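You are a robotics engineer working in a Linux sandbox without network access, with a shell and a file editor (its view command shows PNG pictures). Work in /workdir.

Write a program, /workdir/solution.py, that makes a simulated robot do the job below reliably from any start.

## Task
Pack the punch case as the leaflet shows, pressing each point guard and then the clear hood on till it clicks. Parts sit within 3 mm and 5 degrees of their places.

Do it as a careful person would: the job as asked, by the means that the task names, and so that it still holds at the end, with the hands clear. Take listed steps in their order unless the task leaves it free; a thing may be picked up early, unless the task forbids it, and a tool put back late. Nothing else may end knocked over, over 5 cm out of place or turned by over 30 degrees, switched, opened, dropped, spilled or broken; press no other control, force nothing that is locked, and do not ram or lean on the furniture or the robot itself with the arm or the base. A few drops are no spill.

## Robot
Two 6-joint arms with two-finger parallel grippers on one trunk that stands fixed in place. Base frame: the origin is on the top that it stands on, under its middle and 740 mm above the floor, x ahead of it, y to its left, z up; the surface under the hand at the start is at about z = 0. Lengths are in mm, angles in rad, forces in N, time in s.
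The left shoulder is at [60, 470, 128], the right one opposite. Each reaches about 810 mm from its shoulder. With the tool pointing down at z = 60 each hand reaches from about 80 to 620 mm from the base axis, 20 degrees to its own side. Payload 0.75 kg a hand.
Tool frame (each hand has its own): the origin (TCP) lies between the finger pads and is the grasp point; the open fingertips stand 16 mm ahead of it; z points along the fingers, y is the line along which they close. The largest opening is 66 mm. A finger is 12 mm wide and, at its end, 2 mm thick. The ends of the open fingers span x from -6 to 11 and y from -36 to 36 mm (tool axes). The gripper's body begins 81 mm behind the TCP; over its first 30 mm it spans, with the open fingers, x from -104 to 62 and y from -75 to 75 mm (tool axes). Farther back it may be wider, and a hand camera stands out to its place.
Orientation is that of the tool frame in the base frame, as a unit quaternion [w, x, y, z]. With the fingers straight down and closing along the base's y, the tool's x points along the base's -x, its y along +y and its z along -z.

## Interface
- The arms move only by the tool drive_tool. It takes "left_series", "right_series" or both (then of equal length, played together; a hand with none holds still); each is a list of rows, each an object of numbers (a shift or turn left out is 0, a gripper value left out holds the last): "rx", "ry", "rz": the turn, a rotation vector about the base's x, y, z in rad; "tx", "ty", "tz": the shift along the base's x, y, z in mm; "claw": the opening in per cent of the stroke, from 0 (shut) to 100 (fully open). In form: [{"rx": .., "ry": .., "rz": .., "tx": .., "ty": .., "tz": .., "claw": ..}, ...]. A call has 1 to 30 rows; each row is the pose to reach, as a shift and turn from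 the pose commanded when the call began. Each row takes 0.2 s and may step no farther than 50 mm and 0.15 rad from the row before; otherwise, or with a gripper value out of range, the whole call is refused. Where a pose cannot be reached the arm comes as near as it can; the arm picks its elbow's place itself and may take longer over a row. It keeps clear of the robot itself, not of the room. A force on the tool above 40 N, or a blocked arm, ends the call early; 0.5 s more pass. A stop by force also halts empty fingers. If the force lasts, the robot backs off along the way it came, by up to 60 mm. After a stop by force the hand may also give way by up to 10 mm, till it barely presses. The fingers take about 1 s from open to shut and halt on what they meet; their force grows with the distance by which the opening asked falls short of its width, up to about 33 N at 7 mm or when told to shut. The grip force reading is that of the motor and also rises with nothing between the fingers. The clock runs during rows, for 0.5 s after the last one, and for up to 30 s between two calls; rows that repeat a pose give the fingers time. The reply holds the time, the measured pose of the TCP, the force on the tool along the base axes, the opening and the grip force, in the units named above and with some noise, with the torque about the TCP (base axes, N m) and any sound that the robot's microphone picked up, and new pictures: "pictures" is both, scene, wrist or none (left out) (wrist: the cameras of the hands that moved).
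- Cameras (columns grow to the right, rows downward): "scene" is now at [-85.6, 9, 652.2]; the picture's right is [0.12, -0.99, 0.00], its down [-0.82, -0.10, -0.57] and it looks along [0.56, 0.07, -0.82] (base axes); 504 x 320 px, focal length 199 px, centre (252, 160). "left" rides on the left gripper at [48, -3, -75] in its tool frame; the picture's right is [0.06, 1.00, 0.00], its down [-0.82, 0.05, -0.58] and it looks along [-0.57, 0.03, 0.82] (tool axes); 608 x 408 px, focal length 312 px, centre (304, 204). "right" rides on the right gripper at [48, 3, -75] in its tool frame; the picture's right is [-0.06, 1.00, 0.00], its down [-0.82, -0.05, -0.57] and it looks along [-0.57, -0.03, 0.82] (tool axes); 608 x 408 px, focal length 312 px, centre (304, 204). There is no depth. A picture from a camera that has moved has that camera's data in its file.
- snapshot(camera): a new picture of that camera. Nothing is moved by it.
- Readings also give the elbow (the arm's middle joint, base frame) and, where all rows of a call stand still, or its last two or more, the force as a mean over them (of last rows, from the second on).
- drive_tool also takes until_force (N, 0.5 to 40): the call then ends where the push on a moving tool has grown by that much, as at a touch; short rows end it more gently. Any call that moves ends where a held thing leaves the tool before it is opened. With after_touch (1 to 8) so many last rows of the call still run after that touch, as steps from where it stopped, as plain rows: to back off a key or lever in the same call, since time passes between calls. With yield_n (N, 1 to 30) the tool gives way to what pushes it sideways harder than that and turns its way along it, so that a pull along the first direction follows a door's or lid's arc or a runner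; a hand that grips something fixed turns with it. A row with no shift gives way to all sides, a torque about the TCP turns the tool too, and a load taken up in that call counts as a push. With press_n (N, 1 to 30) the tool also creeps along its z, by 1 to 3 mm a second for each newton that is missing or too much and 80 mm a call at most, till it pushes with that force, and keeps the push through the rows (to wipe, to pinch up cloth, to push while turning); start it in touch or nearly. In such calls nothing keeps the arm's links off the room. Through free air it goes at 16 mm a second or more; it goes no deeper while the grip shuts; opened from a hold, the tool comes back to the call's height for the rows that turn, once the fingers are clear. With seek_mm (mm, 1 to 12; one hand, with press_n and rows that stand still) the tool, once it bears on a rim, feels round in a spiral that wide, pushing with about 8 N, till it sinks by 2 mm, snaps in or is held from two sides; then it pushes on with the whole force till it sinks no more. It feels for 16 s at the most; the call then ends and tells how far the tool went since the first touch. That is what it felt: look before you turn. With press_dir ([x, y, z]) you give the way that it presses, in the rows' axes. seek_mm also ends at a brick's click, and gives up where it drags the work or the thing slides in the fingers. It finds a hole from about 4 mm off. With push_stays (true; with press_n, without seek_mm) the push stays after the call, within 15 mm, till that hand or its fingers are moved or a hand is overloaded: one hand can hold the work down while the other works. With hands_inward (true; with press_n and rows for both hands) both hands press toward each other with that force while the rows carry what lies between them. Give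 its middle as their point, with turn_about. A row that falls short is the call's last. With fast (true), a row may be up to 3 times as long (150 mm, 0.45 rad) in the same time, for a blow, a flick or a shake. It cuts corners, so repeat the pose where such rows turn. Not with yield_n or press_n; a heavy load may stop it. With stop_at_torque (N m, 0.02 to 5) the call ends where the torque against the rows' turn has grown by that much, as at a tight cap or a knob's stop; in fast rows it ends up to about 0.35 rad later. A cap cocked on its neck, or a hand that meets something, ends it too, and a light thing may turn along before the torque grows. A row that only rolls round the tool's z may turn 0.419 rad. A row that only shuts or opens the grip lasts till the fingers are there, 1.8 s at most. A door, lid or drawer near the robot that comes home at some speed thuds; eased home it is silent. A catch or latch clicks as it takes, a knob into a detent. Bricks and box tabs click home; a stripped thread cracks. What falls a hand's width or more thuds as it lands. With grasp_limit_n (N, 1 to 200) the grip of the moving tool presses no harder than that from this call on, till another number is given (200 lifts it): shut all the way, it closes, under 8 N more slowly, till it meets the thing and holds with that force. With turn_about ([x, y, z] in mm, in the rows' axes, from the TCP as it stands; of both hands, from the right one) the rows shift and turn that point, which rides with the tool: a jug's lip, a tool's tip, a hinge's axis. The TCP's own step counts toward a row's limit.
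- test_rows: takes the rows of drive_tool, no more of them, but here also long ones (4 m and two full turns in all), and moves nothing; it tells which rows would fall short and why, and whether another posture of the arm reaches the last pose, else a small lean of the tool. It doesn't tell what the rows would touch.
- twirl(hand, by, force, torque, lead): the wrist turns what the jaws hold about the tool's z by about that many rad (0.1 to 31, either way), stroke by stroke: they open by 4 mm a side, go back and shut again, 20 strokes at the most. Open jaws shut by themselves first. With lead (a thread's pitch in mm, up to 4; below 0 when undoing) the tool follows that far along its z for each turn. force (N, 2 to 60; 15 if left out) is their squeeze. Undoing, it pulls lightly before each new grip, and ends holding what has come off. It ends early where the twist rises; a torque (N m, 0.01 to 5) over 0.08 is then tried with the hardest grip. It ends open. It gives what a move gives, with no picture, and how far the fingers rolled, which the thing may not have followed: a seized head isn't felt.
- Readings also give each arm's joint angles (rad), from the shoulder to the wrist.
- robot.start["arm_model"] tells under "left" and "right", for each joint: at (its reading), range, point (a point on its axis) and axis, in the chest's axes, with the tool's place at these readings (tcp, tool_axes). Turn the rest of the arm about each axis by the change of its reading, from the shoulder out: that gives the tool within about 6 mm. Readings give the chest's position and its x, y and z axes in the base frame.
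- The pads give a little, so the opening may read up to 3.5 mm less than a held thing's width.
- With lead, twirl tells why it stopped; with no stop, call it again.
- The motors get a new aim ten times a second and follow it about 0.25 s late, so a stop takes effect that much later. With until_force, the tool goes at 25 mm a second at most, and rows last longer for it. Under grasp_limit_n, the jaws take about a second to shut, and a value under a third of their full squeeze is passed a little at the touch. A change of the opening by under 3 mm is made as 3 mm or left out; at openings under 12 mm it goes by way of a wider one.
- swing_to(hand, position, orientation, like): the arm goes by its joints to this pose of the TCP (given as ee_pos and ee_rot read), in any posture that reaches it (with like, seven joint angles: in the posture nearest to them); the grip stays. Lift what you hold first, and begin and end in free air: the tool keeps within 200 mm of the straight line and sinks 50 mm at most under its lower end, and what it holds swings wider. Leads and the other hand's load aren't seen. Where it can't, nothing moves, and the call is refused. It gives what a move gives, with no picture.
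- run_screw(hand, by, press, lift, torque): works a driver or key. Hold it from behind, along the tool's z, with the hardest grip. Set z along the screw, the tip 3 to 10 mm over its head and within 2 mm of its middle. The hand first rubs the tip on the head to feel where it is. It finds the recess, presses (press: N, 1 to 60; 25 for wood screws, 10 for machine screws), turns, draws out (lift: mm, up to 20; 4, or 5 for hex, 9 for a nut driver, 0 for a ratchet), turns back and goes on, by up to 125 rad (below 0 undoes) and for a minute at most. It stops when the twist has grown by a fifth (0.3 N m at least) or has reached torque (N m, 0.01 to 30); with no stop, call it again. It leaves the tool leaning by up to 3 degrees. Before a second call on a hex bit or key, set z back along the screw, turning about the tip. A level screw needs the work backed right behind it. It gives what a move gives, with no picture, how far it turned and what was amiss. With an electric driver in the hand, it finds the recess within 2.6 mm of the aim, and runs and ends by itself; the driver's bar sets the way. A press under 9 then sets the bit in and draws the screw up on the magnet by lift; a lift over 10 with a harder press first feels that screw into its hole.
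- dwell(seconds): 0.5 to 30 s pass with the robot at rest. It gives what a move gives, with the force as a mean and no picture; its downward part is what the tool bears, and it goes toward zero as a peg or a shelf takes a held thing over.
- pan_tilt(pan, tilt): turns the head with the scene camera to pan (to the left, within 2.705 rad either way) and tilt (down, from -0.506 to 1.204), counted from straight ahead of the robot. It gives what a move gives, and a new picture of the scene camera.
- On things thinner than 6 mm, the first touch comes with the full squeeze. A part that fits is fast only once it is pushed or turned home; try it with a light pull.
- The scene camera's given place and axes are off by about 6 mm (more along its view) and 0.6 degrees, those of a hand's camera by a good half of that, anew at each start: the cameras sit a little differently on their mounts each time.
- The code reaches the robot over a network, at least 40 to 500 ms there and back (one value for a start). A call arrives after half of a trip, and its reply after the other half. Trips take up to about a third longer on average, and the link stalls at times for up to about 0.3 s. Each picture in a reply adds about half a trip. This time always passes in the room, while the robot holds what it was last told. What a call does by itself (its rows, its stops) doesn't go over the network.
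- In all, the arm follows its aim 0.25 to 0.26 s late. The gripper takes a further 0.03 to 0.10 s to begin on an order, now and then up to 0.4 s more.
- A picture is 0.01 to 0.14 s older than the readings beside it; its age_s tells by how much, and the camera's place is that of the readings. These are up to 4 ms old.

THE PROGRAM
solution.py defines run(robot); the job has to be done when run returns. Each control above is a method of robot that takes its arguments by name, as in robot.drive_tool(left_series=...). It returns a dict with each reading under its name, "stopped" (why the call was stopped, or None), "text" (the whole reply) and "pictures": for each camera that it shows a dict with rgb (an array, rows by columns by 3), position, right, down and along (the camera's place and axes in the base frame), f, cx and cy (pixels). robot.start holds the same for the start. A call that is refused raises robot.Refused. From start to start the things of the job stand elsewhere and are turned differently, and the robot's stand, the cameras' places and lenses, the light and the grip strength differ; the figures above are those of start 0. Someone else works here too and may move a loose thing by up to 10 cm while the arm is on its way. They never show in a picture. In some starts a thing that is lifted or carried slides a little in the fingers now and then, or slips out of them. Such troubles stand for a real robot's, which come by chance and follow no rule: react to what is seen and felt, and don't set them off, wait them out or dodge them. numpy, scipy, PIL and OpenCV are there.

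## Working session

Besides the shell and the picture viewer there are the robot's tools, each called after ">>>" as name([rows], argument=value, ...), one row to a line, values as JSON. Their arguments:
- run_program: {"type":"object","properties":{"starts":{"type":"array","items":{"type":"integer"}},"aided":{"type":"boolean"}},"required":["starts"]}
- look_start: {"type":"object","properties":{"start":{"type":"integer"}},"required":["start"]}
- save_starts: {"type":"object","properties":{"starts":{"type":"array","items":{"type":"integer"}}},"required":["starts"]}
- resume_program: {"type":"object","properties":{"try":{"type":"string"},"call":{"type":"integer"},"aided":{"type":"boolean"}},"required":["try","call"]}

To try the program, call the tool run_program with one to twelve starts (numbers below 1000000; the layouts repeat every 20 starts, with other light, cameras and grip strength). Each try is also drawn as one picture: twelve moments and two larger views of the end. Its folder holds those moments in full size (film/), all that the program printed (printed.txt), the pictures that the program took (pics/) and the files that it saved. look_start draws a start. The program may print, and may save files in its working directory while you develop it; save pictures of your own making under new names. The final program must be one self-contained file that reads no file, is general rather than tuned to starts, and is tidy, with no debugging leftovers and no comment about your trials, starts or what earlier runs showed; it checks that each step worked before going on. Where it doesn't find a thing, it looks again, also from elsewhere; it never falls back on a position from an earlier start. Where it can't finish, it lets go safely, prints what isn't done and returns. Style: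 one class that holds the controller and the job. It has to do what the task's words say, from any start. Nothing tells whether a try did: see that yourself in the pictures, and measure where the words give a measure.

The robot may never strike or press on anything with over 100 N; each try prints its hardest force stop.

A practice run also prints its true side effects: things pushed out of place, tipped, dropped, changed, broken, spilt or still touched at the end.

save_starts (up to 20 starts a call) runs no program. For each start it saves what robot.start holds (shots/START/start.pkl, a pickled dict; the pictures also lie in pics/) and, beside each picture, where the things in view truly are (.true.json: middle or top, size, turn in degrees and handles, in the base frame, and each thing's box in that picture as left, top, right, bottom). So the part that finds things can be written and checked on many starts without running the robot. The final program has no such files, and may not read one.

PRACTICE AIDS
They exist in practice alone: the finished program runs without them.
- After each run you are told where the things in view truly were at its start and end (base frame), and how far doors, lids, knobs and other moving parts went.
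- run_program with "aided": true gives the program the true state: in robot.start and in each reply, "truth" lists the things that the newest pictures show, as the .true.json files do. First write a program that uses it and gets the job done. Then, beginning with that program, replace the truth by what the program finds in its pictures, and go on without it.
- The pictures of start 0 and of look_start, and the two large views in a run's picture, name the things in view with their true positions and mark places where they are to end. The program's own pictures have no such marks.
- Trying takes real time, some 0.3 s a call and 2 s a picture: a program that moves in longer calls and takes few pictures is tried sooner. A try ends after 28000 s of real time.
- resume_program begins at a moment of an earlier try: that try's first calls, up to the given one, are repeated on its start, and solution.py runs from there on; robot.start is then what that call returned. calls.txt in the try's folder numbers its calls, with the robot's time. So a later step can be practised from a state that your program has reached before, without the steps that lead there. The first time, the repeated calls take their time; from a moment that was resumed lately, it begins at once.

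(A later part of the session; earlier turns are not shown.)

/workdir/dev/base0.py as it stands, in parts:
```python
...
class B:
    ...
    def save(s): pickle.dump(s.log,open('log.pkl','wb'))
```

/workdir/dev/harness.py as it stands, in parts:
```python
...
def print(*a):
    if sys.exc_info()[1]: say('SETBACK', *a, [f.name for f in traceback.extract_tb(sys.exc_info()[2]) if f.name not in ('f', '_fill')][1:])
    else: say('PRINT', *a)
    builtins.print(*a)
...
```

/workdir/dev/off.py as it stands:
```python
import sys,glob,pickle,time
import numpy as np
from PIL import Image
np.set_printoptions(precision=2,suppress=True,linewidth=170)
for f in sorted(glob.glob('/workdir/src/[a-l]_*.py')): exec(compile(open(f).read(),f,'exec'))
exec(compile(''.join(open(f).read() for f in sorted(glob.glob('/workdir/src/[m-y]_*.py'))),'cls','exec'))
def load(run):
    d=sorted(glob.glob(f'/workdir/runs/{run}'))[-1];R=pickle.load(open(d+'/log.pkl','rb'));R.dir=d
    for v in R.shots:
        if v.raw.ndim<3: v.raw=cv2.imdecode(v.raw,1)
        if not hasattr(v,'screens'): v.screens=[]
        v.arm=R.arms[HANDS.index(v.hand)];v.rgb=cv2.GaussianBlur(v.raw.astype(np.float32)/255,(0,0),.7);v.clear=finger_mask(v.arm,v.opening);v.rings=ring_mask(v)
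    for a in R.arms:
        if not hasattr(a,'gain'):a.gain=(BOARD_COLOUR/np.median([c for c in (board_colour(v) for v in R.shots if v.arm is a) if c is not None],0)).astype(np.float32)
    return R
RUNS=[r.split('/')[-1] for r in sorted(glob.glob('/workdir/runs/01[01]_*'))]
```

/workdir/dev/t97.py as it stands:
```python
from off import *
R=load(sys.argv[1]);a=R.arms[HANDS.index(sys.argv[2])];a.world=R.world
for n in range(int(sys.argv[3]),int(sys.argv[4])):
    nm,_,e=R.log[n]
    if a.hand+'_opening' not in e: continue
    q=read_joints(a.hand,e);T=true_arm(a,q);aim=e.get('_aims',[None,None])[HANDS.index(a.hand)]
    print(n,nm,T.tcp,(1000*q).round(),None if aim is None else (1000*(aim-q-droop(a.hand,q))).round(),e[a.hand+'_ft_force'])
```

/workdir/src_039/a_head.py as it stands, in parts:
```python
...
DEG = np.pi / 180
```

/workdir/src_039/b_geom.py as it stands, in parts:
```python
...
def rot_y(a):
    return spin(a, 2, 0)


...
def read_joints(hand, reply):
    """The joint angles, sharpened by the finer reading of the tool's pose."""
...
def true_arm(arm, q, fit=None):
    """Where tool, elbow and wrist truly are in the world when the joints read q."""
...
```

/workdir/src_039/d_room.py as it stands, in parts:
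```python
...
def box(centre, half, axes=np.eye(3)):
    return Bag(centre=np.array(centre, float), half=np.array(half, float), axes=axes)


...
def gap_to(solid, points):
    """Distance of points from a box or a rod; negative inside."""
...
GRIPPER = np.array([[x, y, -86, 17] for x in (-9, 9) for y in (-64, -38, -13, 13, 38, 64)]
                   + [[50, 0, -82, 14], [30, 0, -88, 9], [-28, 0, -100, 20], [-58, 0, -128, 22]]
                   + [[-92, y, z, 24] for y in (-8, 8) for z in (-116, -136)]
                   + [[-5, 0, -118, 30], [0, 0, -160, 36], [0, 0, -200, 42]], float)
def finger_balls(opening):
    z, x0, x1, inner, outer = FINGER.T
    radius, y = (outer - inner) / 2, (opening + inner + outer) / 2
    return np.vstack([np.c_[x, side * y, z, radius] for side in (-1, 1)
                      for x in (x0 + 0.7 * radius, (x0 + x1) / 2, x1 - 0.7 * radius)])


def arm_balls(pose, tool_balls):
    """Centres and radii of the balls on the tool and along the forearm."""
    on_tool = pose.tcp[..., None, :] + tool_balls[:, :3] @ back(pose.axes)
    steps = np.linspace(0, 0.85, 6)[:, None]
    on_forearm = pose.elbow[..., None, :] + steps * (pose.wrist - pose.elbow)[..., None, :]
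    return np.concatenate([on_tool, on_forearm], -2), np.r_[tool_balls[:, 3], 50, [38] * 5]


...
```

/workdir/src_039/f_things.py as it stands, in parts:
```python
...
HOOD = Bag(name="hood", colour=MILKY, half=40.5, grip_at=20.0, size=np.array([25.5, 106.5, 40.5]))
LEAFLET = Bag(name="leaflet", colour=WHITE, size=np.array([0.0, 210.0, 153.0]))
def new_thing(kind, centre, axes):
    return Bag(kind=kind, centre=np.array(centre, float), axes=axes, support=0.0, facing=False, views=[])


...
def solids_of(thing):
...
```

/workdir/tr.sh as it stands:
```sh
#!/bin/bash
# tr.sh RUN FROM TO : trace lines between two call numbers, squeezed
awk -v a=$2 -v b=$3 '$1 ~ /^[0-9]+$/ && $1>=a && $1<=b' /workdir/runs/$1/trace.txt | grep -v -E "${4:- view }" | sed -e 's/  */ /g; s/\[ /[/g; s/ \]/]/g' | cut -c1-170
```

>>> run_program(starts=[90,91,94,96,98,99,101,102,103,106,108,112])

```text
start 90: the program ran to its end; ended at 2153 s after 622 calls; force stops 0; side effects: none; picture: runs/039_start90/film.png
truly, at the start (base frame, mm): small order punch middle [264.0, 117.0, 48.0], turned -90.0 degrees; small order punch middle [316.0, 165.0, 48.0], turned -90.0 degrees; medium order punch middle [264.0, 213.0, 48.0], turned -90.0 degrees; medium order punch middle [316.0, 117.0, 48.0], turned -90.0 degrees; large order punch middle [397.0, 149.0, 47.0], turned -34.0 degrees; large order punch middle [250.0, 293.0, 10.0], turned -1.0 degrees; silica gel canister middle [427.0, -254.0, 36.0], turned 70.0 degrees; red point guard middle [195.0, 114.0, 19.0], turned 150.0 degrees; red point guard middle [215.0, -212.0, 19.0], turned 97.0 degrees; yellow point guard middle [159.0, -226.0, 8.0], turned -109.0 degrees; yellow point guard middle [346.0, -54.0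, 20.0], turned 142.0 degrees; green point guard middle [322.0, -302.0, 24.0], turned -11.0 degrees; green point guard middle [439.0, -180.0, 24.0], turned -74.0 degrees; clear case hood middle [395.0, -40.0, 53.0], turned -90.0 degrees; case foot middle [290.0, -40.0, 27.0], turned -90.0 degrees; punch case board middle [310.0, -40.0, 11.0], turned -90.0 degrees
truly, at the end (base frame, mm): small order punch middle [290.0, 47.0, 55.0], turned -118.0 degrees; small order punch middle [289.0, 17.0, 55.0], turned -79.0 degrees; medium order punch middle [290.0, -40.0, 55.0], turned -104.0 degrees; medium order punch middle [290.0, -11.0, 55.0], turned -107.0 degrees; large order punch middle [289.0, -69.0, 55.0], turned -83.0 degrees; silica gel canister middle [289.0, -127.0, 44.0], turned 114.0 degrees; red point guard middle [290.0, 47.0, 83.0], turned 168.0 degrees; red point guard middle [289.0, 17.0, 83.0], turned 178.0 degrees; yellow point guard middle [290.0, -11.0, 83.0], turned -69.0 degrees; yellow point guard middle [290.0, -40.0, 83.0], turned -78.0 degrees; green point guard middle [289.0, -98.0, 83.0], turned 30.0 degrees; green point guard middle [289.0, -69.0, 83.0], turned -44.0 degrees; clear case hood middle [289.0, -40.0, 60.0], turned 90.0 degrees; cloth middle [226.0, -720.0, 21.0], its own corners [[136.0, -805.0, 10.0], [136.0, -699.0, 7.0], [304.0, -715.0, 1.0], [238.0, -823.0, 6.0]], 23% lying open
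the case is packed

start 91: the program ran to its end; ended at 2322 s after 643 calls; force stops 0; side effects: none; picture: runs/039_start91/film.png
truly, at the start (base frame, mm): small order punch middle [264.0, 167.0, 48.0], turned -90.0 degrees; small order punch middle [316.0, 215.0, 48.0], turned -90.0 degrees; medium order punch middle [264.0, 263.0, 48.0], turned -90.0 degrees; medium order punch middle [316.0, 167.0, 48.0], turned -90.0 degrees; large order punch middle [439.0, 178.0, 47.0], turned -80.0 degrees; large order punch middle [267.0, 351.0, 10.0], turned -180.0 degrees; silica gel canister middle [424.0, -129.0, 36.0], turned -143.0 degrees; red point guard middle [157.0, -267.0, 7.0], turned -148.0 degrees; yellow point guard middle [235.0, -41.0, 20.0], turned 161.0 degrees; yellow point guard middle [400.0, -19.0, 20.0], turned -139.0 degrees; green point guard middle [306.0, -200.0, 24.0], turned -178.0 degrees; clear case hood middle [377.0, 117.0, 38.0], turned -91.0 degrees; case foot middle [290.0, 10.0, 27.0], turned -90.0 degrees; punch case board middle [310.0, 10.0, 11.0], turned -90.0 degrees; punch case leaflet middle [575.0, 10.0, 133.0], turned -90.0 degrees
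truly, at the end (base frame, mm): small order punch middle [289.0, 97.0, 55.0], turned -109.0 degrees; small order punch middle [290.0, 69.0, 55.0], turned -140.0 degrees; medium order punch middle [290.0, 10.0, 55.0], turned -122.0 degrees; medium order punch middle [290.0, 40.0, 55.0], turned 29.0 degrees; large order punch middle [290.0, -18.0, 55.0], turned 31.0 degrees; silica gel canister middle [290.0, -77.0, 44.0], turned -110.0 degrees; red point guard middle [289.0, 97.0, 83.0], turned -178.0 degrees; red point guard middle [290.0, 69.0, 83.0], turned -173.0 degrees; yellow point guard middle [290.0, 10.0, 83.0], turned -109.0 degrees; yellow point guard middle [290.0, 40.0, 83.0], turned -92.0 degrees; green point guard middle [290.0, -48.0, 83.0], turned 100.0 degrees; green point guard middle [290.0, -18.0, 83.0], turned -160.0 degrees; clear case hood middle [290.0, 10.0, 60.0], turned -90.0 degrees; cloth middle [226.0, -670.0, 21.0], its own corners [[136.0, -755.0, 10.0], [136.0, -649.0, 7.0], [304.0, -665.0, 1.0], [238.0, -773.0, 6.0]], 23% lying open
the case is packed

start 94: the program ran to its end; ended at 2585 s after 711 calls; force stops 0; side effects: none; picture: runs/039_start94/film.png
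truly, at the start (base frame, mm): small order punch middle [264.0, 167.0, 48.0], turned -90.0 degrees; small order punch middle [316.0, 215.0, 48.0], turned -90.0 degrees; medium order punch middle [264.0, 263.0, 48.0], turned -90.0 degrees; medium order punch middle [316.0, 167.0, 48.0], turned -90.0 degrees; large order punch middle [382.0, 164.0, 47.0], turned -118.0 degrees; large order punch middle [365.0, 342.0, 10.0], turned 2.0 degrees; silica gel canister middle [281.0, -136.0, 36.0], turned 113.0 degrees; red point guard middle [153.0, -253.0, 7.0], turned -179.0 degrees; red point guard middle [216.0, -48.0, 19.0], turned -164.0 degrees; yellow point guard middle [193.0, -93.0, 20.0], turned -140.0 degrees; yellow point guard middle [433.0, -195.0, 20.0], turned 134.0 degrees; green point guard middle [249.0, -248.0, 24.0], turned 89.0 degrees; green point guard middle [328.0, -184.0, 24.0], turned -118.0 degrees; clear case hood middle [395.0, -46.0, 38.0], turned -99.0 degrees; case foot middle [290.0, 10.0, 27.0], turned -90.0 degrees; punch case board middle [310.0, 10.0, 11.0], turned -90.0 degrees
truly, at the end (base frame, mm): small order punch middle [290.0, 68.0, 55.0], turned -72.0 degrees; small order punch middle [290.0, 98.0, 55.0], turned -78.0 degrees; medium order punch middle [290.0, 10.0, 55.0], turned -108.0 degrees; medium order punch middle [290.0, 40.0, 55.0], turned -98.0 degrees; large order punch middle [290.0, -18.0, 55.0], turned -139.0 degrees; silica gel canister middle [290.0, -77.0, 44.0], turned 138.0 degrees; red point guard middle [290.0, 68.0, 83.0], turned -88.0 degrees; red point guard middle [290.0, 98.0, 83.0], turned 6.0 degrees; yellow point guard middle [290.0, 40.0, 83.0], turned -89.0 degrees; yellow point guard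 middle [290.0, 10.0, 83.0], turned -69.0 degrees; green point guard middle [289.0, -48.0, 83.0], turned 108.0 degrees; green point guard middle [290.0, -18.0, 83.0], turned -110.0 degrees; clear case hood middle [290.0, 11.0, 60.0], turned -90.0 degrees; cloth middle [226.0, -670.0, 21.0], its own corners [[136.0, -755.0, 10.0], [136.0, -649.0, 7.0], [304.0, -665.0, 1.0], [238.0, -773.0, 6.0]], 23% lying open
the case is packed

start 96: the program ran to its end; ended at 2179 s after 614 calls; force stops 1, the hardest at 44 N; side effects: none; picture: runs/039_start96/film.png
truly, at the start (base frame, mm): small order punch middle [264.0, 117.0, 48.0], turned -90.0 degrees; small order punch middle [316.0, 165.0, 48.0], turned -90.0 degrees; medium order punch middle [264.0, 213.0, 48.0], turned -90.0 degrees; medium order punch middle [316.0, 117.0, 48.0], turned -90.0 degrees; large order punch middle [403.0, 106.0, 47.0], turned -119.0 degrees; large order punch middle [302.0, 244.0, 47.0], turned -100.0 degrees; silica gel canister middle [303.0, -207.0, 36.0], turned -80.0 degrees; red point guard middle [147.0, -103.0, 7.0], turned 71.0 degrees; red point guard middle [209.0, -105.0, 19.0], turned 166.0 degrees; yellow point guard middle [164.0, 15.0, 8.0], turned 150.0 degrees; yellow point guard middle [352.0, -250.0, 20.0], turned -112.0 degrees; green point guard middle [330.0, -302.0, 24.0], turned 146.0 degrees; green point guard middle [263.0, -205.0, 24.0], turned 57.0 degrees; clear case hood middle [395.0, -40.0, 53.0], turned -90.0 degrees; case foot middle [290.0, -40.0, 27.0], turned -90.0 degrees; punch case board middle [310.0, -40.0, 11.0], turned -90.0 degrees
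truly, at the end (base frame, mm): small order punch middle [290.0, 17.0, 55.0], turned -88.0 degrees; medium order punch middle [290.0, -41.0, 55.0], turned -149.0 degrees; medium order punch middle [290.0, -11.0, 55.0], turned -101.0 degrees; large order punch middle [290.0, -69.0, 55.0], turned -90.0 degrees; silica gel canister middle [290.0, -127.0, 44.0], turned -53.0 degrees; red point guard middle [290.0, 17.0, 83.0], turned 77.0 degrees; red point guard middle [290.0, 47.0, 83.0], turned 168.0 degrees; yellow point guard middle [290.0, -41.0, 83.0], turned -95.0 degrees; yellow point guard middle [290.0, -11.0, 83.0], turned -161.0 degrees; green point guard middle [290.0, -69.0, 83.0], turned 179.0 degrees; green point guard middle [290.0, -99.0, 83.0], turned 120.0 degrees; clear case hood middle [290.0, -40.0, 60.0], turned -90.0 degrees; cloth middle [226.0, -720.0, 21.0], its own corners [[136.0, -805.0, 10.0], [136.0, -699.0, 7.0], [304.0, -715.0, 1.0], [238.0, -823.0, 6.0]], 23% lying open
setback: stopped in row 8 (right hand): the force on the tool passed its limit at 44 N (the readings are from after the stop); the commanded pose is now the measured one
the case is packed

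start 98: the program ran to its end; ended at 2451 s after 664 calls; force stops 0; side effects: none; picture: runs/039_start98/film.png
truly, at the start (base frame, mm): small order punch middle [264.0, 167.0, 48.0], turned -90.0 degrees; small order punch middle [316.0, 215.0, 48.0], turned -90.0 degrees; medium order punch middle [264.0, 263.0, 48.0], turned -90.0 degrees; medium order punch middle [316.0, 167.0, 48.0], turned -90.0 degrees; large order punch middle [264.0, 215.0, 48.0], turned -90.0 degrees; large order punch middle [366.0, 342.0, 10.0], turned 179.0 degrees; silica gel canister middle [401.0, -205.0, 36.0], turned -63.0 degrees; red point guard middle [201.0, 146.0, 19.0], turned 124.0 degrees; red point guard middle [207.0, -193.0, 19.0], turned 148.0 degrees; yellow point guard middle [198.0, -44.0, 20.0], turned 130.0 degrees; green point guard middle [389.0, -246.0, 24.0], turned 110.0 degrees; green point guard middle [321.0, -198.0, 24.0], turned -127.0 degrees; clear case hood middle [395.0, 10.0, 53.0], turned -90.0 degrees; case foot middle [290.0, 10.0, 27.0], turned -90.0 degrees; punch case board middle [310.0, 10.0, 11.0], turned -90.0 degrees; punch case leaflet middle [575.0, 10.0, 133.0], turned -90.0 degrees
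truly, at the end (base frame, mm): small order punch middle [290.0, 97.0, 55.0], turned -71.0 degrees; small order punch middle [290.0, 68.0, 55.0], turned -60.0 degrees; medium order punch middle [290.0, 10.0, 55.0], turned -109.0 degrees; medium order punch middle [290.0, 39.0, 55.0], turned -100.0 degrees; silica gel canister middle [290.0, -77.0, 44.0], turned -23.0 degrees; red point guard middle [290.0, 97.0, 83.0], turned 101.0 degrees; red point guard middle [290.0, 68.0, 83.0], turned 130.0 degrees; yellow point guard middle [290.0, 39.0, 83.0], turned -164.0 degrees; yellow point guard middle [290.0, 10.0, 83.0], turned 77.0 degrees; green point guard middle [290.0, -48.0, 83.0], turned 119.0 degrees; green point guard middle [290.0, -19.0, 83.0], turned -109.0 degrees; clear case hood middle [290.0, 10.0, 60.0], turned 90.0 degrees; cloth middle [226.0, -670.0, 21.0], its own corners [[136.0, -755.0, 10.0], [136.0, -649.0, 7.0], [304.0, -665.0, 1.0], [238.0, -773.0, 6.0]], 23% lying open
setback: the red guard is not where it was
the case is packed

start 99: the program ran to its end; ended at 2318 s after 655 calls; force stops 0; side effects: none; picture: runs/039_start99/film.png
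truly, at the start (base frame, mm): small order punch middle [314.0, 117.0, 48.0], turned -90.0 degrees; small order punch middle [366.0, 165.0, 48.0], turned -90.0 degrees; medium order punch middle [314.0, 213.0, 48.0], turned -90.0 degrees; medium order punch middle [366.0, 117.0, 48.0], turned -90.0 degrees; large order punch middle [465.0, 172.0, 47.0], turned -42.0 degrees; large order punch middle [417.0, 239.0, 47.0], turned 129.0 degrees; silica gel canister middle [429.0, -164.0, 36.0], turned 131.0 degrees; red point guard middle [269.0, 114.0, 19.0], turned 60.0 degrees; red point guard middle [285.0, -45.0, 19.0], turned 30.0 degrees; yellow point guard middle [197.0, -309.0, 8.0], turned 15.0 degrees; yellow point guard middle [394.0, -105.0, 20.0], turned 37.0 degrees; green point guard middle [479.0, -283.0, 24.0], turned -48.0 degrees; green point guard middle [384.0, -178.0, 24.0], turned -5.0 degrees; clear case hood middle [476.0, 2.0, 38.0], turned -91.0 degrees; case foot middle [340.0, -40.0, 27.0], turned -90.0 degrees; punch case board middle [360.0, -40.0, 11.0], turned -90.0 degrees
truly, at the end (base frame, mm): small order punch middle [340.0, 47.0, 55.0], turned -107.0 degrees; small order punch middle [339.0, 18.0, 55.0], turned -125.0 degrees; medium order punch middle [340.0, -40.0, 55.0], turned -160.0 degrees; medium order punch middle [340.0, -11.0, 55.0], turned -108.0 degrees; large order punch middle [339.0, -70.0, 55.0], turned -82.0 degrees; large order punch middle [339.0, -98.0, 55.0], turned -136.0 degrees; silica gel canister middle [339.0, -127.0, 44.0], turned 175.0 degrees; red point guard middle [340.0, 47.0, 83.0], turned 138.0 degrees; red point guard middle [339.0, 18.0, 83.0], turned 78.0 degrees; yellow point guard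 middle [340.0, -11.0, 83.0], turned -145.0 degrees; yellow point guard middle [340.0, -40.0, 83.0], turned -66.0 degrees; green point guard middle [339.0, -70.0, 83.0], turned -7.0 degrees; green point guard middle [339.0, -98.0, 83.0], turned 35.0 degrees; clear case hood middle [340.0, -40.0, 60.0], turned -90.0 degrees; cloth middle [276.0, -720.0, 21.0], its own corners [[186.0, -805.0, 10.0], [186.0, -699.0, 7.0], [354.0, -715.0, 1.0], [288.0, -823.0, 6.0]], 23% lying open
the case is packed

start 101: the program ran to its end; ended at 2235 s after 622 calls; force stops 0; side effects: none; picture: runs/039_start101/film.png
truly, at the start (base frame, mm): small order punch middle [164.0, 167.0, 48.0], turned -90.0 degrees; small order punch middle [216.0, 215.0, 48.0], turned -90.0 degrees; medium order punch middle [164.0, 263.0, 48.0], turned -90.0 degrees; medium order punch middle [216.0, 167.0, 48.0], turned -90.0 degrees; large order punch middle [338.0, 183.0, 47.0], turned -39.0 degrees; large order punch middle [231.0, 292.0, 47.0], turned -93.0 degrees; silica gel canister middle [335.0, -147.0, 36.0], turned -65.0 degrees; red point guard middle [129.0, 138.0, 19.0], turned 15.0 degrees; red point guard middle [93.0, -342.0, 7.0], turned -101.0 degrees; yellow point guard middle [99.0, -210.0, 20.0], turned 152.0 degrees; yellow point guard middle [217.0, -164.0, 20.0], turned 17.0 degrees; green point guard middle [249.0, -272.0, 24.0], turned 18.0 degrees; green point guard middle [286.0, -125.0, 24.0], turned 107.0 degrees; clear case hood middle [295.0, 10.0, 53.0], turned -90.0 degrees; punch case leaflet middle [468.0, -7.0, 133.0], turned -90.0 degrees; case foot middle [190.0, 10.0, 27.0], turned -90.0 degrees
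truly, at the end (base frame, mm): small order punch middle [190.0, 68.0, 55.0], turned -90.0 degrees; medium order punch middle [189.0, 10.0, 55.0], turned -101.0 degrees; medium order punch middle [189.0, 39.0, 55.0], turned -101.0 degrees; large order punch middle [190.0, -19.0, 55.0], turned -124.0 degrees; silica gel canister middle [190.0, -77.0, 44.0], turned -52.0 degrees; red point guard middle [190.0, 97.0, 83.0], turned 47.0 degrees; red point guard middle [190.0, 68.0, 83.0], turned -145.0 degrees; yellow point guard middle [189.0, 39.0, 83.0], turned -68.0 degrees; yellow point guard middle [189.0, 10.0, 83.0], turned -69.0 degrees; green point guard middle [190.0, -19.0, 83.0], turned 38.0 degrees; green point guard middle [189.0, -48.0, 83.0], turned 117.0 degrees; clear case hood middle [190.0, 10.0, 60.0], turned -90.0 degrees; cloth middle [126.0, -670.0, 21.0], its own corners [[36.0, -755.0, 10.0], [36.0, -649.0, 7.0], [204.0, -665.0, 1.0], [138.0, -773.0, 6.0]], 23% lying open
the case is packed

start 102: the program ran to its end; ended at 2284 s after 672 calls; force stops 0; side effects: none; picture: runs/039_start102/film.png
truly, at the start (base frame, mm): small order punch middle [264.0, 167.0, 48.0], turned -90.0 degrees; small order punch middle [316.0, 215.0, 48.0], turned -90.0 degrees; medium order punch middle [264.0, 263.0, 48.0], turned -90.0 degrees; medium order punch middle [316.0, 167.0, 48.0], turned -90.0 degrees; large order punch middle [406.0, 221.0, 47.0], turned 109.0 degrees; large order punch middle [375.0, 285.0, 47.0], turned -121.0 degrees; silica gel canister middle [429.0, -177.0, 36.0], turned 142.0 degrees; red point guard middle [252.0, -297.0, 7.0], turned -55.0 degrees; red point guard middle [195.0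, -177.0, 19.0], turned -167.0 degrees; yellow point guard middle [207.0, 73.0, 20.0], turned -78.0 degrees; yellow point guard middle [357.0, -201.0, 20.0], turned 136.0 degrees; green point guard middle [362.0, -255.0, 24.0], turned -56.0 degrees; green point guard middle [344.0, -61.0, 24.0], turned -105.0 degrees; clear case hood middle [395.0, 10.0, 53.0], turned -90.0 degrees; case foot middle [290.0, 10.0, 27.0], turned -90.0 degrees; punch case board middle [310.0, 10.0, 11.0], turned -90.0 degrees
truly, at the end (base frame, mm): small order punch middle [290.0, 68.0, 55.0], turned -71.0 degrees; small order punch middle [290.0, 97.0, 55.0], turned -79.0 degrees; medium order punch middle [290.0, 39.0, 55.0], turned -100.0 degrees; silica gel canister middle [289.0, -77.0, 44.0], turned -176.0 degrees; red point guard middle [290.0, 68.0, 83.0], turned 31.0 degrees; red point guard middle [290.0, 97.0, 83.0], turned -158.0 degrees; yellow point guard middle [290.0, 39.0, 83.0], turned 81.0 degrees; yellow point guard middle [290.0, 10.0, 83.0], turned -96.0 degrees; green point guard middle [290.0, -19.0, 83.0], turned -17.0 degrees; green point guard middle [290.0, -48.0, 83.0], turned 20.0 degrees; clear case hood middle [290.0, 10.0, 60.0], turned -90.0 degrees; cloth middle [226.0, -670.0, 21.0], its own corners [[136.0, -755.0, 10.0], [136.0, -649.0, 7.0], [304.0, -665.0, 1.0], [238.0, -773.0, 6.0]], 23% lying open
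the case is packed

start 103: the program ran to its end; ended at 2367 s after 696 calls; force stops 0; side effects: none; picture: runs/039_start103/film.png
truly, at the start (base frame, mm): small order punch middle [264.0, 217.0, 48.0], turned -90.0 degrees; small order punch middle [316.0, 265.0, 48.0], turned -90.0 degrees; medium order punch middle [264.0, 313.0, 48.0], turned -90.0 degrees; medium order punch middle [316.0, 217.0, 48.0], turned -90.0 degrees; large order punch middle [375.0, 214.0, 47.0], turned -51.0 degrees; large order punch middle [358.0, 331.0, 47.0], turned 100.0 degrees; silica gel canister middle [463.0, -76.0, 20.0], turned 108.0 degrees; red point guard middle [235.0, -29.0, 19.0], turned -124.0 degrees; yellow point guard middle [208.0, -239.0, 8.0], turned 0.0 degrees; green point guard middle [412.0, -247.0, 10.0], turned 1.0 degrees; green point guard middle [431.0, -132.0, 24.0], turned 48.0 degrees; clear case hood middle [395.0, 60.0, 53.0], turned -90.0 degrees; case foot middle [290.0, 60.0, 27.0], turned -90.0 degrees; punch case board middle [310.0, 60.0, 11.0], turned -90.0 degrees; punch case leaflet middle [575.0, 60.0, 133.0], turned -90.0 degrees
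truly, at the end (base frame, mm): small order punch middle [290.0, 119.0, 55.0], turned -79.0 degrees; medium order punch middle [290.0, 61.0, 55.0], turned -112.0 degrees; medium order punch middle [290.0, 90.0, 55.0], turned -111.0 degrees; large order punch middle [290.0, 32.0, 55.0], turned -42.0 degrees; large order punch middle [290.0, 3.0, 55.0], turned 49.0 degrees; silica gel canister middle [290.0, -26.0, 44.0], turned -116.0 degrees; red point guard middle [290.0, 119.0, 83.0], turned 123.0 degrees; red point guard middle [290.0, 148.0, 83.0], turned 51.0 degrees; yellow point guard middle [290.0, 90.0, 83.0], turned -67.0 degrees; yellow point guard middle [290.0, 61.0, 83.0], turned 124.0 degrees; green point guard middle [290.0, 3.0, 83.0], turned -164.0 degrees; green point guard middle [290.0, 32.0, 83.0], turned 107.0 degrees; clear case hood middle [290.0, 61.0, 60.0], turned -90.0 degrees; cloth middle [226.0, -620.0, 21.0], its own corners [[136.0, -705.0, 10.0], [136.0, -599.0, 7.0], [304.0, -615.0, 1.0], [238.0, -723.0, 6.0]], 23% lying open
the case is packed

start 106: the program ran to its end; ended at 2321 s after 650 calls; force stops 0; side effects: none; picture: runs/039_start106/film.png
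truly, at the start (base frame, mm): small order punch middle [164.0, 117.0, 48.0], turned -90.0 degrees; small order punch middle [216.0, 165.0, 48.0], turned -90.0 degrees; medium order punch middle [164.0, 213.0, 48.0], turned -90.0 degrees; medium order punch middle [216.0, 117.0, 48.0], turned -90.0 degrees; large order punch middle [328.0, 4.0, 47.0], turned -50.0 degrees; large order punch middle [200.0, 260.0, 35.0], turned 119.0 degrees; silica gel canister middle [321.0, -63.0, 36.0], turned 162.0 degrees; red point guard middle [54.0, -89.0, 7.0], turned -100.0 degrees; red point guard middle [102.0, -146.0, 19.0], turned 162.0 degrees; yellow point guard middle [57.0, -130.0, 8.0], turned -136.0 degrees; yellow point guard middle [263.0, -143.0, 20.0], turned -153.0 degrees; green point guard middle [234.0, -321.0, 24.0], turned 101.0 degrees; green point guard middle [261.0, 11.0, 24.0], turned 12.0 degrees; clear case hood middle [323.0, 178.0, 38.0], turned 93.0 degrees; punch case leaflet middle [475.0, -40.0, 133.0], turned -90.0 degrees; case foot middle [190.0, -40.0, 27.0], turned -90.0 degrees
truly, at the end (base frame, mm): small order punch middle [190.0, 47.0, 55.0], turned -80.0 degrees; small order punch middle [190.0, 18.0, 55.0], turned -89.0 degrees; medium order punch middle [190.0, -40.0, 55.0], turned -90.0 degrees; medium order punch middle [190.0, -11.0, 55.0], turned -101.0 degrees; large order punch middle [190.0, -70.0, 55.0], turned -33.0 degrees; large order punch middle [190.0, -98.0, 55.0], turned 41.0 degrees; silica gel canister middle [190.0, -127.0, 44.0], turned -177.0 degrees; red point guard middle [190.0, 18.0, 83.0], turned -9.0 degrees; red point guard middle [190.0, 47.0, 83.0], turned -6.0 degrees; yellow point guard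 middle [190.0, -40.0, 83.0], turned 143.0 degrees; yellow point guard middle [190.0, -11.0, 83.0], turned -30.0 degrees; green point guard middle [190.0, -70.0, 83.0], turned 129.0 degrees; green point guard middle [190.0, -98.0, 83.0], turned -48.0 degrees; clear case hood middle [190.0, -40.0, 60.0], turned 90.0 degrees; cloth middle [126.0, -720.0, 21.0], its own corners [[36.0, -805.0, 10.0], [36.0, -699.0, 7.0], [204.0, -715.0, 1.0], [138.0, -823.0, 6.0]], 23% lying open
setback: the yellow guard is not where it was
the case is packed

start 108: the program ran to its end; ended at 2496 s after 730 calls; force stops 0; side effects: none; picture: runs/039_start108/film.png
truly, at the start (base frame, mm): small order punch middle [264.0, 167.0, 48.0], turned -90.0 degrees; small order punch middle [316.0, 215.0, 48.0], turned -90.0 degrees; medium order punch middle [264.0, 263.0, 48.0], turned -90.0 degrees; medium order punch middle [316.0, 167.0, 48.0], turned -90.0 degrees; large order punch middle [377.0, 197.0, 47.0], turned 74.0 degrees; large order punch middle [269.0, 341.0, 10.0], turned -178.0 degrees; silica gel canister middle [436.0, 143.0, 36.0], turned -97.0 degrees; red point guard middle [162.0, -143.0, 7.0], turned 44.0 degrees; red point guard middle [188.0, -28.0, 19.0], turned 119.0 degrees; yellow point guard middle [221.0, 17.0, 20.0], turned -145.0 degrees; yellow point guard middle [346.0, -49.0, 20.0], turned -109.0 degrees; green point guard middle [383.0, -233.0, 24.0], turned 77.0 degrees; green point guard middle [293.0, -207.0, 24.0], turned 105.0 degrees; clear case hood middle [395.0, 10.0, 53.0], turned -90.0 degrees; case foot middle [290.0, 10.0, 27.0], turned -90.0 degrees; punch case board middle [310.0, 10.0, 11.0], turned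 -90.0 degrees
truly, at the end (base frame, mm): small order punch middle [290.0, 69.0, 55.0], turned -126.0 degrees; small order punch middle [290.0, 98.0, 55.0], turned -11.0 degrees; medium order punch middle [290.0, 10.0, 55.0], turned -99.0 degrees; medium order punch middle [290.0, 39.0, 55.0], turned -97.0 degrees; large order punch middle [290.0, -48.0, 55.0], turned 34.0 degrees; large order punch middle [290.0, -18.0, 55.0], turned 23.0 degrees; silica gel canister middle [290.0, -76.0, 44.0], turned -111.0 degrees; red point guard middle [290.0, 69.0, 83.0], turned 108.0 degrees; red point guard middle [290.0, 98.0, 83.0], turned 137.0 degrees; yellow point guard middle [290.0, 39.0, 83.0], turned 69.0 degrees; yellow point guard middle [290.0, 10.0, 83.0], turned -99.0 degrees; green point guard middle [290.0, -18.0, 83.0], turned 100.0 degrees; green point guard middle [290.0, -48.0, 83.0], turned 128.0 degrees; clear case hood middle [290.0, 10.0, 60.0], turned -90.0 degrees; cloth middle [226.0, -670.0, 21.0], its own corners [[136.0, -755.0, 10.0], [136.0, -649.0, 7.0], [304.0, -665.0, 1.0], [238.0, -773.0, 6.0]], 23% lying open
setback: stopped in row 7 (left hand): the held thing left the tool; the commanded pose is now the measured one
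the case is packed

start 112: the program ran to its end; ended at 3102 s after 823 calls; force stops 0; side effects: none; picture: runs/039_start112/film.png
truly, at the start (base frame, mm): small order punch middle [164.0, 117.0, 48.0], turned -90.0 degrees; small order punch middle [216.0, 165.0, 48.0], turned -90.0 degrees; medium order punch middle [164.0, 213.0, 48.0], turned -90.0 degrees; medium order punch middle [216.0, 117.0, 48.0], turned -90.0 degrees; large order punch middle [251.0, 125.0, 47.0], turned -90.0 degrees; large order punch middle [200.0, 242.0, 47.0], turned -166.0 degrees; silica gel canister middle [293.0, -207.0, 36.0], turned -75.0 degrees; red point guard middle [61.0, -204.0, 7.0], turned 91.0 degrees; red point guard middle [39.0, -274.0, 7.0], turned -31.0 degrees; yellow point guard middle [55.0, -115.0, 8.0], turned 55.0 degrees; yellow point guard middle [288.0, -252.0, 20.0], turned -148.0 degrees; green point guard middle [301.0, -294.0, 24.0], turned -2.0 degrees; green point guard middle [183.0, -218.0, 24.0], turned -4.0 degrees; clear case hood middle [295.0, -40.0, 53.0], turned -90.0 degrees; punch case leaflet middle [457.0, -73.0, 133.0], turned -92.0 degrees; case foot middle [190.0, -40.0, 27.0], turned -90.0 degrees
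truly, at the end (base frame, mm): small order punch middle [190.0, 46.0, 55.0], turned -80.0 degrees; small order punch middle [190.0, 17.0, 55.0], turned -89.0 degrees; medium order punch middle [190.0, -41.0, 55.0], turned -43.0 degrees; medium order punch middle [190.0, -12.0, 55.0], turned -170.0 degrees; large order punch middle [190.0, -70.0, 55.0], turned -112.0 degrees; silica gel canister middle [190.0, -128.0, 44.0], turned -45.0 degrees; red point guard middle [190.0, 17.0, 83.0], turned 58.0 degrees; red point guard middle [190.0, 46.0, 83.0], turned -125.0 degrees; yellow point guard middle [190.0, -41.0, 83.0], turned -81.0 degrees; yellow point guard middle [190.0, -12.0, 83.0], turned -90.0 degrees; green point guard middle [190.0, -70.0, 83.0], turned 47.0 degrees; green point guard middle [190.0, -99.0, 83.0], turned 3.0 degrees; clear case hood middle [190.0, -41.0, 60.0], turned -90.0 degrees; cloth middle [126.0, -720.0, 21.0], its own corners [[36.0, -805.0, 10.0], [36.0, -699.0, 7.0], [204.0, -715.0, 1.0], [138.0, -823.0, 6.0]], 23% lying open
setback: the red guard is not where it was
the case is packed
```

```bash
cd /workdir; ./tr.sh 039_start96 0 9999 "XXX" | grep -B14 -A6 STOPPED | cut -c1-200 | head -50; grep -h SETBACK runs/039_*/trace.txt | cut -c1-260; ./tr.sh 039_start108 0 9999 | grep -B10 -A3 STOPPED | cut -c1-200
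```

```text
273 touch [-0.17 58.21 95.07] 1 [-0.18 57.68 95.32]
274 tip [-0.44 57.82 95.23] [4.7, -9.0, 8.2] lag [-1. 16. 6. 2. 3. -1.]
275 tip [-0.07 58.54 94.71] [1.5, -0.7, 9.4] lag [-1. 26. 11. 4. 3. -1.]
276 TEXT heard: snap
276 tip [-0.3 59.32 93.62] [1.9, -3.7, 16.0] lag [-1. 37. 14. 4. 4. -1.]
277 tip [-0.66 59.28 94.14] [-4.9, 10.7, -5.8] lag [-1. -4. -4. 3. -1. -1.]
279 view 83 left True (159, 176) off 0.02 deg [-0.03 0.01 -0.04]
281 view 84 right True (123, 148) off 0.02 deg [-0.09 -0.07 0.02]
281 IN 7 True [0.12 -0.08 -0.22] tilt 0.1 sup 0.91/64
281 === slot 8
282 view 85 right False (109, 210) off 0.00 deg [0. 0. 0.]
282 inspected yellow guard [62.13 -209.93 20.15] [0.33 0.94 0.] 0.89 [0.79 0.] [3.51 0.]
282 MOVE yellow guard right w26 lean -49 wd 17 direct
284 view 86 right False (17, 18) off 0.00 deg [0. 0. 0.]
285 STOPPED stopped in row 8 (right hand): the force on the tool passed its limit at 44 N (the readings are from after the stop); the commanded pose is now the measured o
285 SETBACK setback: stopped in row 8 (right hand): the force on the tool passed its limit at 44 N (the readings are from after the stop); the commanded pose is now the m
286 grip 76.9 -> 65.9 0.1
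287 grip 39.5 -> 39.4 0.1
292 view 87 left True (171, 178) off 0.02 deg [-0. -0.06 0.06]
293 view 88 left True (152, 152) off 0.02 deg [-0.02 -0.04 0.04]
294 view 89 left True (133, 139) off 0.01 deg [-0.03 -0.03 0.04]
336 SETBACK setback: the yellow guard is not where it was ['advance', 'fill', 'fetch', 'next_part', 'inspect']
45 SETBACK setback: stopped in row 7 (left hand): the held thing left the tool; the commanded pose is now the measured one ['advance', 'fill', 'fetch', 'insert', 'bring', 'hover', 'travel', 'follow']
278 SETBACK setback: the red guard is not where it was ['advance', 'fill', 'fetch', 'next_part', 'inspect']
285 SETBACK setback: stopped in row 8 (right hand): the force on the tool passed its limit at 44 N (the readings are from after the stop); the commanded pose is now the measured one ['advance', 'fill', 'fetch', 'take', 'close_on', 'slide', 'follow']
270 SETBACK setback: the red guard is not where it was ['advance', 'fill', 'fetch', 'next_part', 'inspect']
31 stock medium punch [-26. 253. 47.] [-0. 0. 1.] 0.73
31 stock large punch [-21. 331. 10.] [-0. 1. -0.] 0.74
31 === slot 0
33 inspected small punch [-25.92 156.93 47.39] [0. -0. 1.] 0.85
33 MOVE small punch left w31 lean 0 wd 14 direct
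38 settle 0.32 [0.2 -0.44 0.05]
41 settle 1.10 [0.21 -0.85 0.31]
42 grip 0 -> 12.7 28.7
43 grip 0 -> 12.7 28.8
44 hold n1 False d [0. 0. 0.] turn [0. 0. 0.] sup 0.84/112 open 12.7
45 STOPPED stopped in row 7 (left hand): the held thing left the tool; the commanded pose is now the measured one
45 SETBACK setback: stopped in row 7 (left hand): the held thing left the tool; the commanded pose is now the measured one ['advance', 'fill', 'fetch', 'insert', 'bring',
46 grip 76.9 -> 65.9 0.0
47 grip 11.0 -> 11.1 0.0
```

```bash
cd /workdir/dev; python3 t97.py 039_start96 right 280 292; cd ..; ./tr.sh 039_start96 286 350 " view | IN " | cut -c1-150 | head -50; grep -n "def joint_room" -A12 src/b_geom.py; ./tr.sh 039_start108 48 100 " view | IN " | cut -c1-150 | head -40
```

```text
280 drive_tool [ 53.83 -21.58 171.66] [  704.   585.  1086.   715.  1665. -1624.] None [-15.2, -13.5, -3.6]
281 drive_tool [ 60.9   20.96 113.56] [  731.   802.   944.   817.  1633. -1845.] [ 1. 13.  0.  1.  4. -1.] [0.6, 1.2, -0.2]
282 drive_tool [  73.77 -304.28   48.92] [   -7.   184.  2182.   805.  1093. -2204.] [ 2. -1. -3.  2. -5.  0.] [-1.2, -1.3, -3.2]
283 drive_tool [  70.84 -193.96  115.89] [ 821.  453. 1414. -300. 1766. -358.] None [-12.2, -14.7, -2.8]
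284 drive_tool [  70.35 -194.55   80.09] [ 820.  559. 1397. -300. 1777. -364.] [  2.  60.  14.   2. -13.   8.] [-4.5, -6.8, 23.9]
285 drive_tool [  71.66 -193.69   77.49] [ 816.  553. 1406. -292. 1752. -367.] [ 0. 25.  4.  2. -3. -0.] [3.9, 4.6, 2.3]
286 drive_tool [  71.6  -193.62   77.5 ] [ 816.  553. 1407. -293. 1752. -368.] [-0. 25.  3.  2. -2.  0.] [3.7, 2.8, 2.4]
287 drive_tool [  71.6  -193.63   77.5 ] [ 817.  553. 1407. -293. 1752. -368.] [-1. 25.  3.  3. -2.  0.] [1.4, 0.6, 0.5]
288 drive_tool [-131.   -373.73  294.54] [ 514. -812. 1979.   -5. 1900.   21.] [-11.  -0.  31.   7. -11. -14.] [0.8, -3.2, 2.9]
289 swing_to [-131.86 -374.14  288.08] [ 499. -813. 2002.    4. 1894.    2.] None [0.2, 2.6, 7.3]
290 drive_tool [-136.16 -377.06  290.51] [ 503. -839. 2004.   -1. 1899.   -2.] [-3.  9. -4.  1.  1.  2.] [-1.8, -4.4, -2.9]
291 drive_tool [-135.89 -376.8   290.6 ] [ 503. -838. 2003.   -1. 1898.    3.] None [-2.6, -1.1, -1.9]
286 grip 76.9 -> 65.9 0.1
287 grip 39.5 -> 39.4 0.1
313 stock leaflet [254. -60. 136.] [0.5 0. 0.9] 0.89
313 stock hood [108. -23. 52.] [0. -0. 1.] 0.79
313 stock green guard [40. -262. 23.] [-0. 0. 1.] 0.94
313 stock yellow guard [63. -210. 21.] [0.3 0.9 0.] 0.95
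313 stock canister [13. -167. 36.] [-0. -0. 1.] 0.89
313 stock yellow guard [-126. 55. 9.] [-0.9 0.5 0.] 0.87
313 stock green guard [-27. -165. 24.] [-0. 0. 1.] 0.81
313 === slot 8
314 inspected yellow guard [63.44 -210.58 20.49] [0.34 0.94 0.] 0.93 [0.55 0.] [4.37 0.]
314 MOVE yellow guard right w15 lean -90 wd 17 direct
316 settle 0.14 [0.09 0.19 -0.39]
318 settle 0.91 [0.63 0.36 -0.11]
319 grip 0 -> 15.5 32.5
320 grip 0 -> 15.5 33.1
321 hold n1 False d [0. 0. 0.] turn [0. 0. 0.] sup 0.93/96 open 15.5
323 hold n1 False d [0. 0. 0.] turn [0. 0. 0.] sup 0.93/96 open 15.5
326 hold n2 False d [-0.3 -0. -0.3] turn [0. 0. -0.1] sup 0.64/35 open 15.5
328 settle 0.87 [-0. -0.29 1.05]
329 lower 9.9 foot [-0.02 28.74 82.07] tilt 1.0 F [1.0, -2.5, -0.5]
331 sunk [-0.26 0.41 3.17] tilt 0.2 [-0.6, -4.2, 1.2]
333 grip 28.0 -> 28.5 0.1
342 settle 1.08 [-0.4 -0.73 1.62]
343 touch [0.34 28.54 95.] 1 [0.92 28.46 95.38]
344 tip [1.68 29.1 94.96] [7.9, 14.0, 11.7] lag [0. 15. 6. 3. 4. 2.]
345 tip [1.05 29.12 94.76] [2.9, 6.7, 13.0] lag [-0. 26. 12. 2. 4. 1.]
346 TEXT heard: snap
346 tip [0.71 27.95 93.91] [-0.5, 0.6, 15.0] lag [-0. 37. 14. 3. 3. 1.]
347 tip [0.4 28.17 94.55] [-5.0, -10.3, -5.6] lag [-0. -3. -4. 2. -0. -2.]
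350 === slot 9
142:def joint_room(q):
143-    """How far the joints are from the ends of their working range; negative beyond."""
144-    return np.nan_to_num(np.minimum(q - JOINT_LOW, JOINT_HIGH - q).min(-1), nan=-9)
145-
146-
147-def read_joints(hand, reply):
148-    """The joint angles, sharpened by the finer reading of the tool's pose."""
149-    q = np.delete(np.array(reply[hand + "_joint angles"], float), 2)
150-    w, x, y, z = reply[hand + "_ee_rot"]
151-    a = forward(hand, q)
152-    miss = np.r_[reply[hand + "_ee_pos"] - a.tcp, turn_of(Rotation.from_quat([x, y, z, w]).as_matrix() @ a.axes.T)]
153-    weight = 1 / np.array([0.08] * 3 + [0.0007] * 3)
154-    j = jacobian(hand, q) * weight[:, None]
78 stock leaflet [265. -4. 136.] [0.5 -0. 0.9] 0.88
78 stock hood [105. -0. 52.] [-0. 0. 1.] 0.86
78 stock yellow guard [55. -59. 20.] [0.1 1. 0.] 0.95
78 stock yellow guard [-70. 8. 21.] [0.6 0.8 0.] 0.96
78 stock red guard [-103. -39. 19.] [-0.3 0.9 -0.] 0.94
78 stock green guard [93. -243. 23.] [-0. 0. 1.] 0.91
78 stock small punch [-32. 195. 29.] [-0.3 1. 0.] 0.85
78 stock green guard [3. -217. 24.] [-0. 0. 1.] 0.88
78 stock large punch [-21. 331. 10.] [-0. 1. -0.] 0.79
78 stock red guard [-128. -152. 8.] [0.7 0.7 0.] 0.86
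78 stock medium punch [-26. 253. 48.] [-0. 0. 1.] 0.80
78 stock medium punch [26. 157. 48.] [-0. 0. 1.] 0.80
78 stock small punch [26. 205. 48.] [-0. -0. 1.] 0.82
78 stock large punch [87. 187. 47.] [0. -0. 1.] 0.76
78 stock canister [146. 133. 36.] [-0. -0. 1.] 0.86
78 === slot 0
80 inspected small punch [25.92 204.97 47.7] [0. -0. 1.] 0.83
80 MOVE small punch left w35 lean 12 wd 14 direct
83 settle 0.65 [-0.92 0.34 -0.73]
85 settle 0.77 [0.17 -0.59 0.32]
86 grip 0 -> 12.7 28.5
87 grip 0 -> 12.7 28.8
88 hold n1 False d [0. 0. 0.] turn [0. 0. 0.] sup 0.80/112 open 12.7
91 hold n1 False d [0. 0. 0.] turn [0. 0. 0.] sup 0.80/112 open 12.7
94 hold n2 False d [0.2 -0.1 -0.1] turn [-0.1 0.1 -0.] sup 0.87/34 open 12.7
```

```bash
cd /workdir; ./tr.sh 039_start96 0 9999 | grep -E "stock (hood|leaf)| hood \[" | cut -c1-150; grep -A16 -- "--- 16" truth.txt | grep -E "hood|leaflet|foot"; cat > dev/t100.py <<'E'
from off import *
R=load('039_start96');a=R.arms[1];a.world=R.world
q=read_joints('right',R.log[285][2]);T=true_arm(a,q)
print(T.tcp,T.axes)
balls=np.vstack([finger_balls(28),GRIPPER]);c,r=arm_balls(T,balls)
hood=box([105,0,52.5],HOOD.size);g=gap_to(hood,c)-r;k=np.argsort(g)[:3];print('hood',g[k],c[k],k,len(balls))
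for cen,yaw in (([254,-60,136],0),):
    L=solids_of(new_thing(LEAFLET,cen,rot_y(30*DEG)))[0];g=gap_to(L,c)-r;k=np.argsort(g)[:3];print('leaflet',g[k],c[k],k,balls[k[k<len(balls)]])
vs=[v for v in R.shots if v.n in (282,284)]+R.shots[10:14]
im=[v.raw for v in vs];Image.fromarray(np.vstack([np.hstack(im[i:i+2]) for i in (0,2,4)])).save('/workdir/v/m.png')
E
cd dev; python3 t100.py
```

```text
35 stock leaflet [254. -61. 136.] [0.5 0. 0.9] 0.91
35 stock hood [196. 514. 26.] [1. 0. 0.] 0.84
313 stock leaflet [254. -60. 136.] [0.5 0. 0.9] 0.89
313 stock hood [108. -23. 52.] [0. -0. 1.] 0.79
548 hood [109.07 -23.57 51.48] [0. -0. 1.] yaw 1.6 sup 1.14
   case foot              [290.0, -40.0, 27.0] [220.0, 58.0, 30.0] yaw -90.0 tilt 0 [12.0, 42.0] 
   clear case hood        [395.0, -40.0, 53.0] [213.0, 51.0, 81.0] yaw -90.0 tilt 0 [12.0, 93.0] 
   punch case leaflet     [563.0, -100.0, 133.0] [420.0, 193.0, 265.0] yaw -89.0 tilt 0 [0.0, 265.0] 
[  71.66 -193.69   77.49] [[-0.28 -0.94 -0.18]
 [-0.76  0.33 -0.56]
 [ 0.59 -0.02 -0.81]]
hood [-0.79 -0.46 15.31] [[110.53 -55.94 116.21]
 [125.63 -61.22 116.54]
 [114.13 -44.64 132.31]] [72 70 73] 77
leaflet [75.38 76.44 81.37] [[ 150.05 -159.42  142.71]
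 [ 125.63  -61.22  116.54]
 [ 129.23  -49.92  132.64]] [54 70 71] [[  -9.  -64.  -86.   17.]
 [ -92.   -8. -116.   24.]
 [ -92.   -8. -136.   24.]]
```

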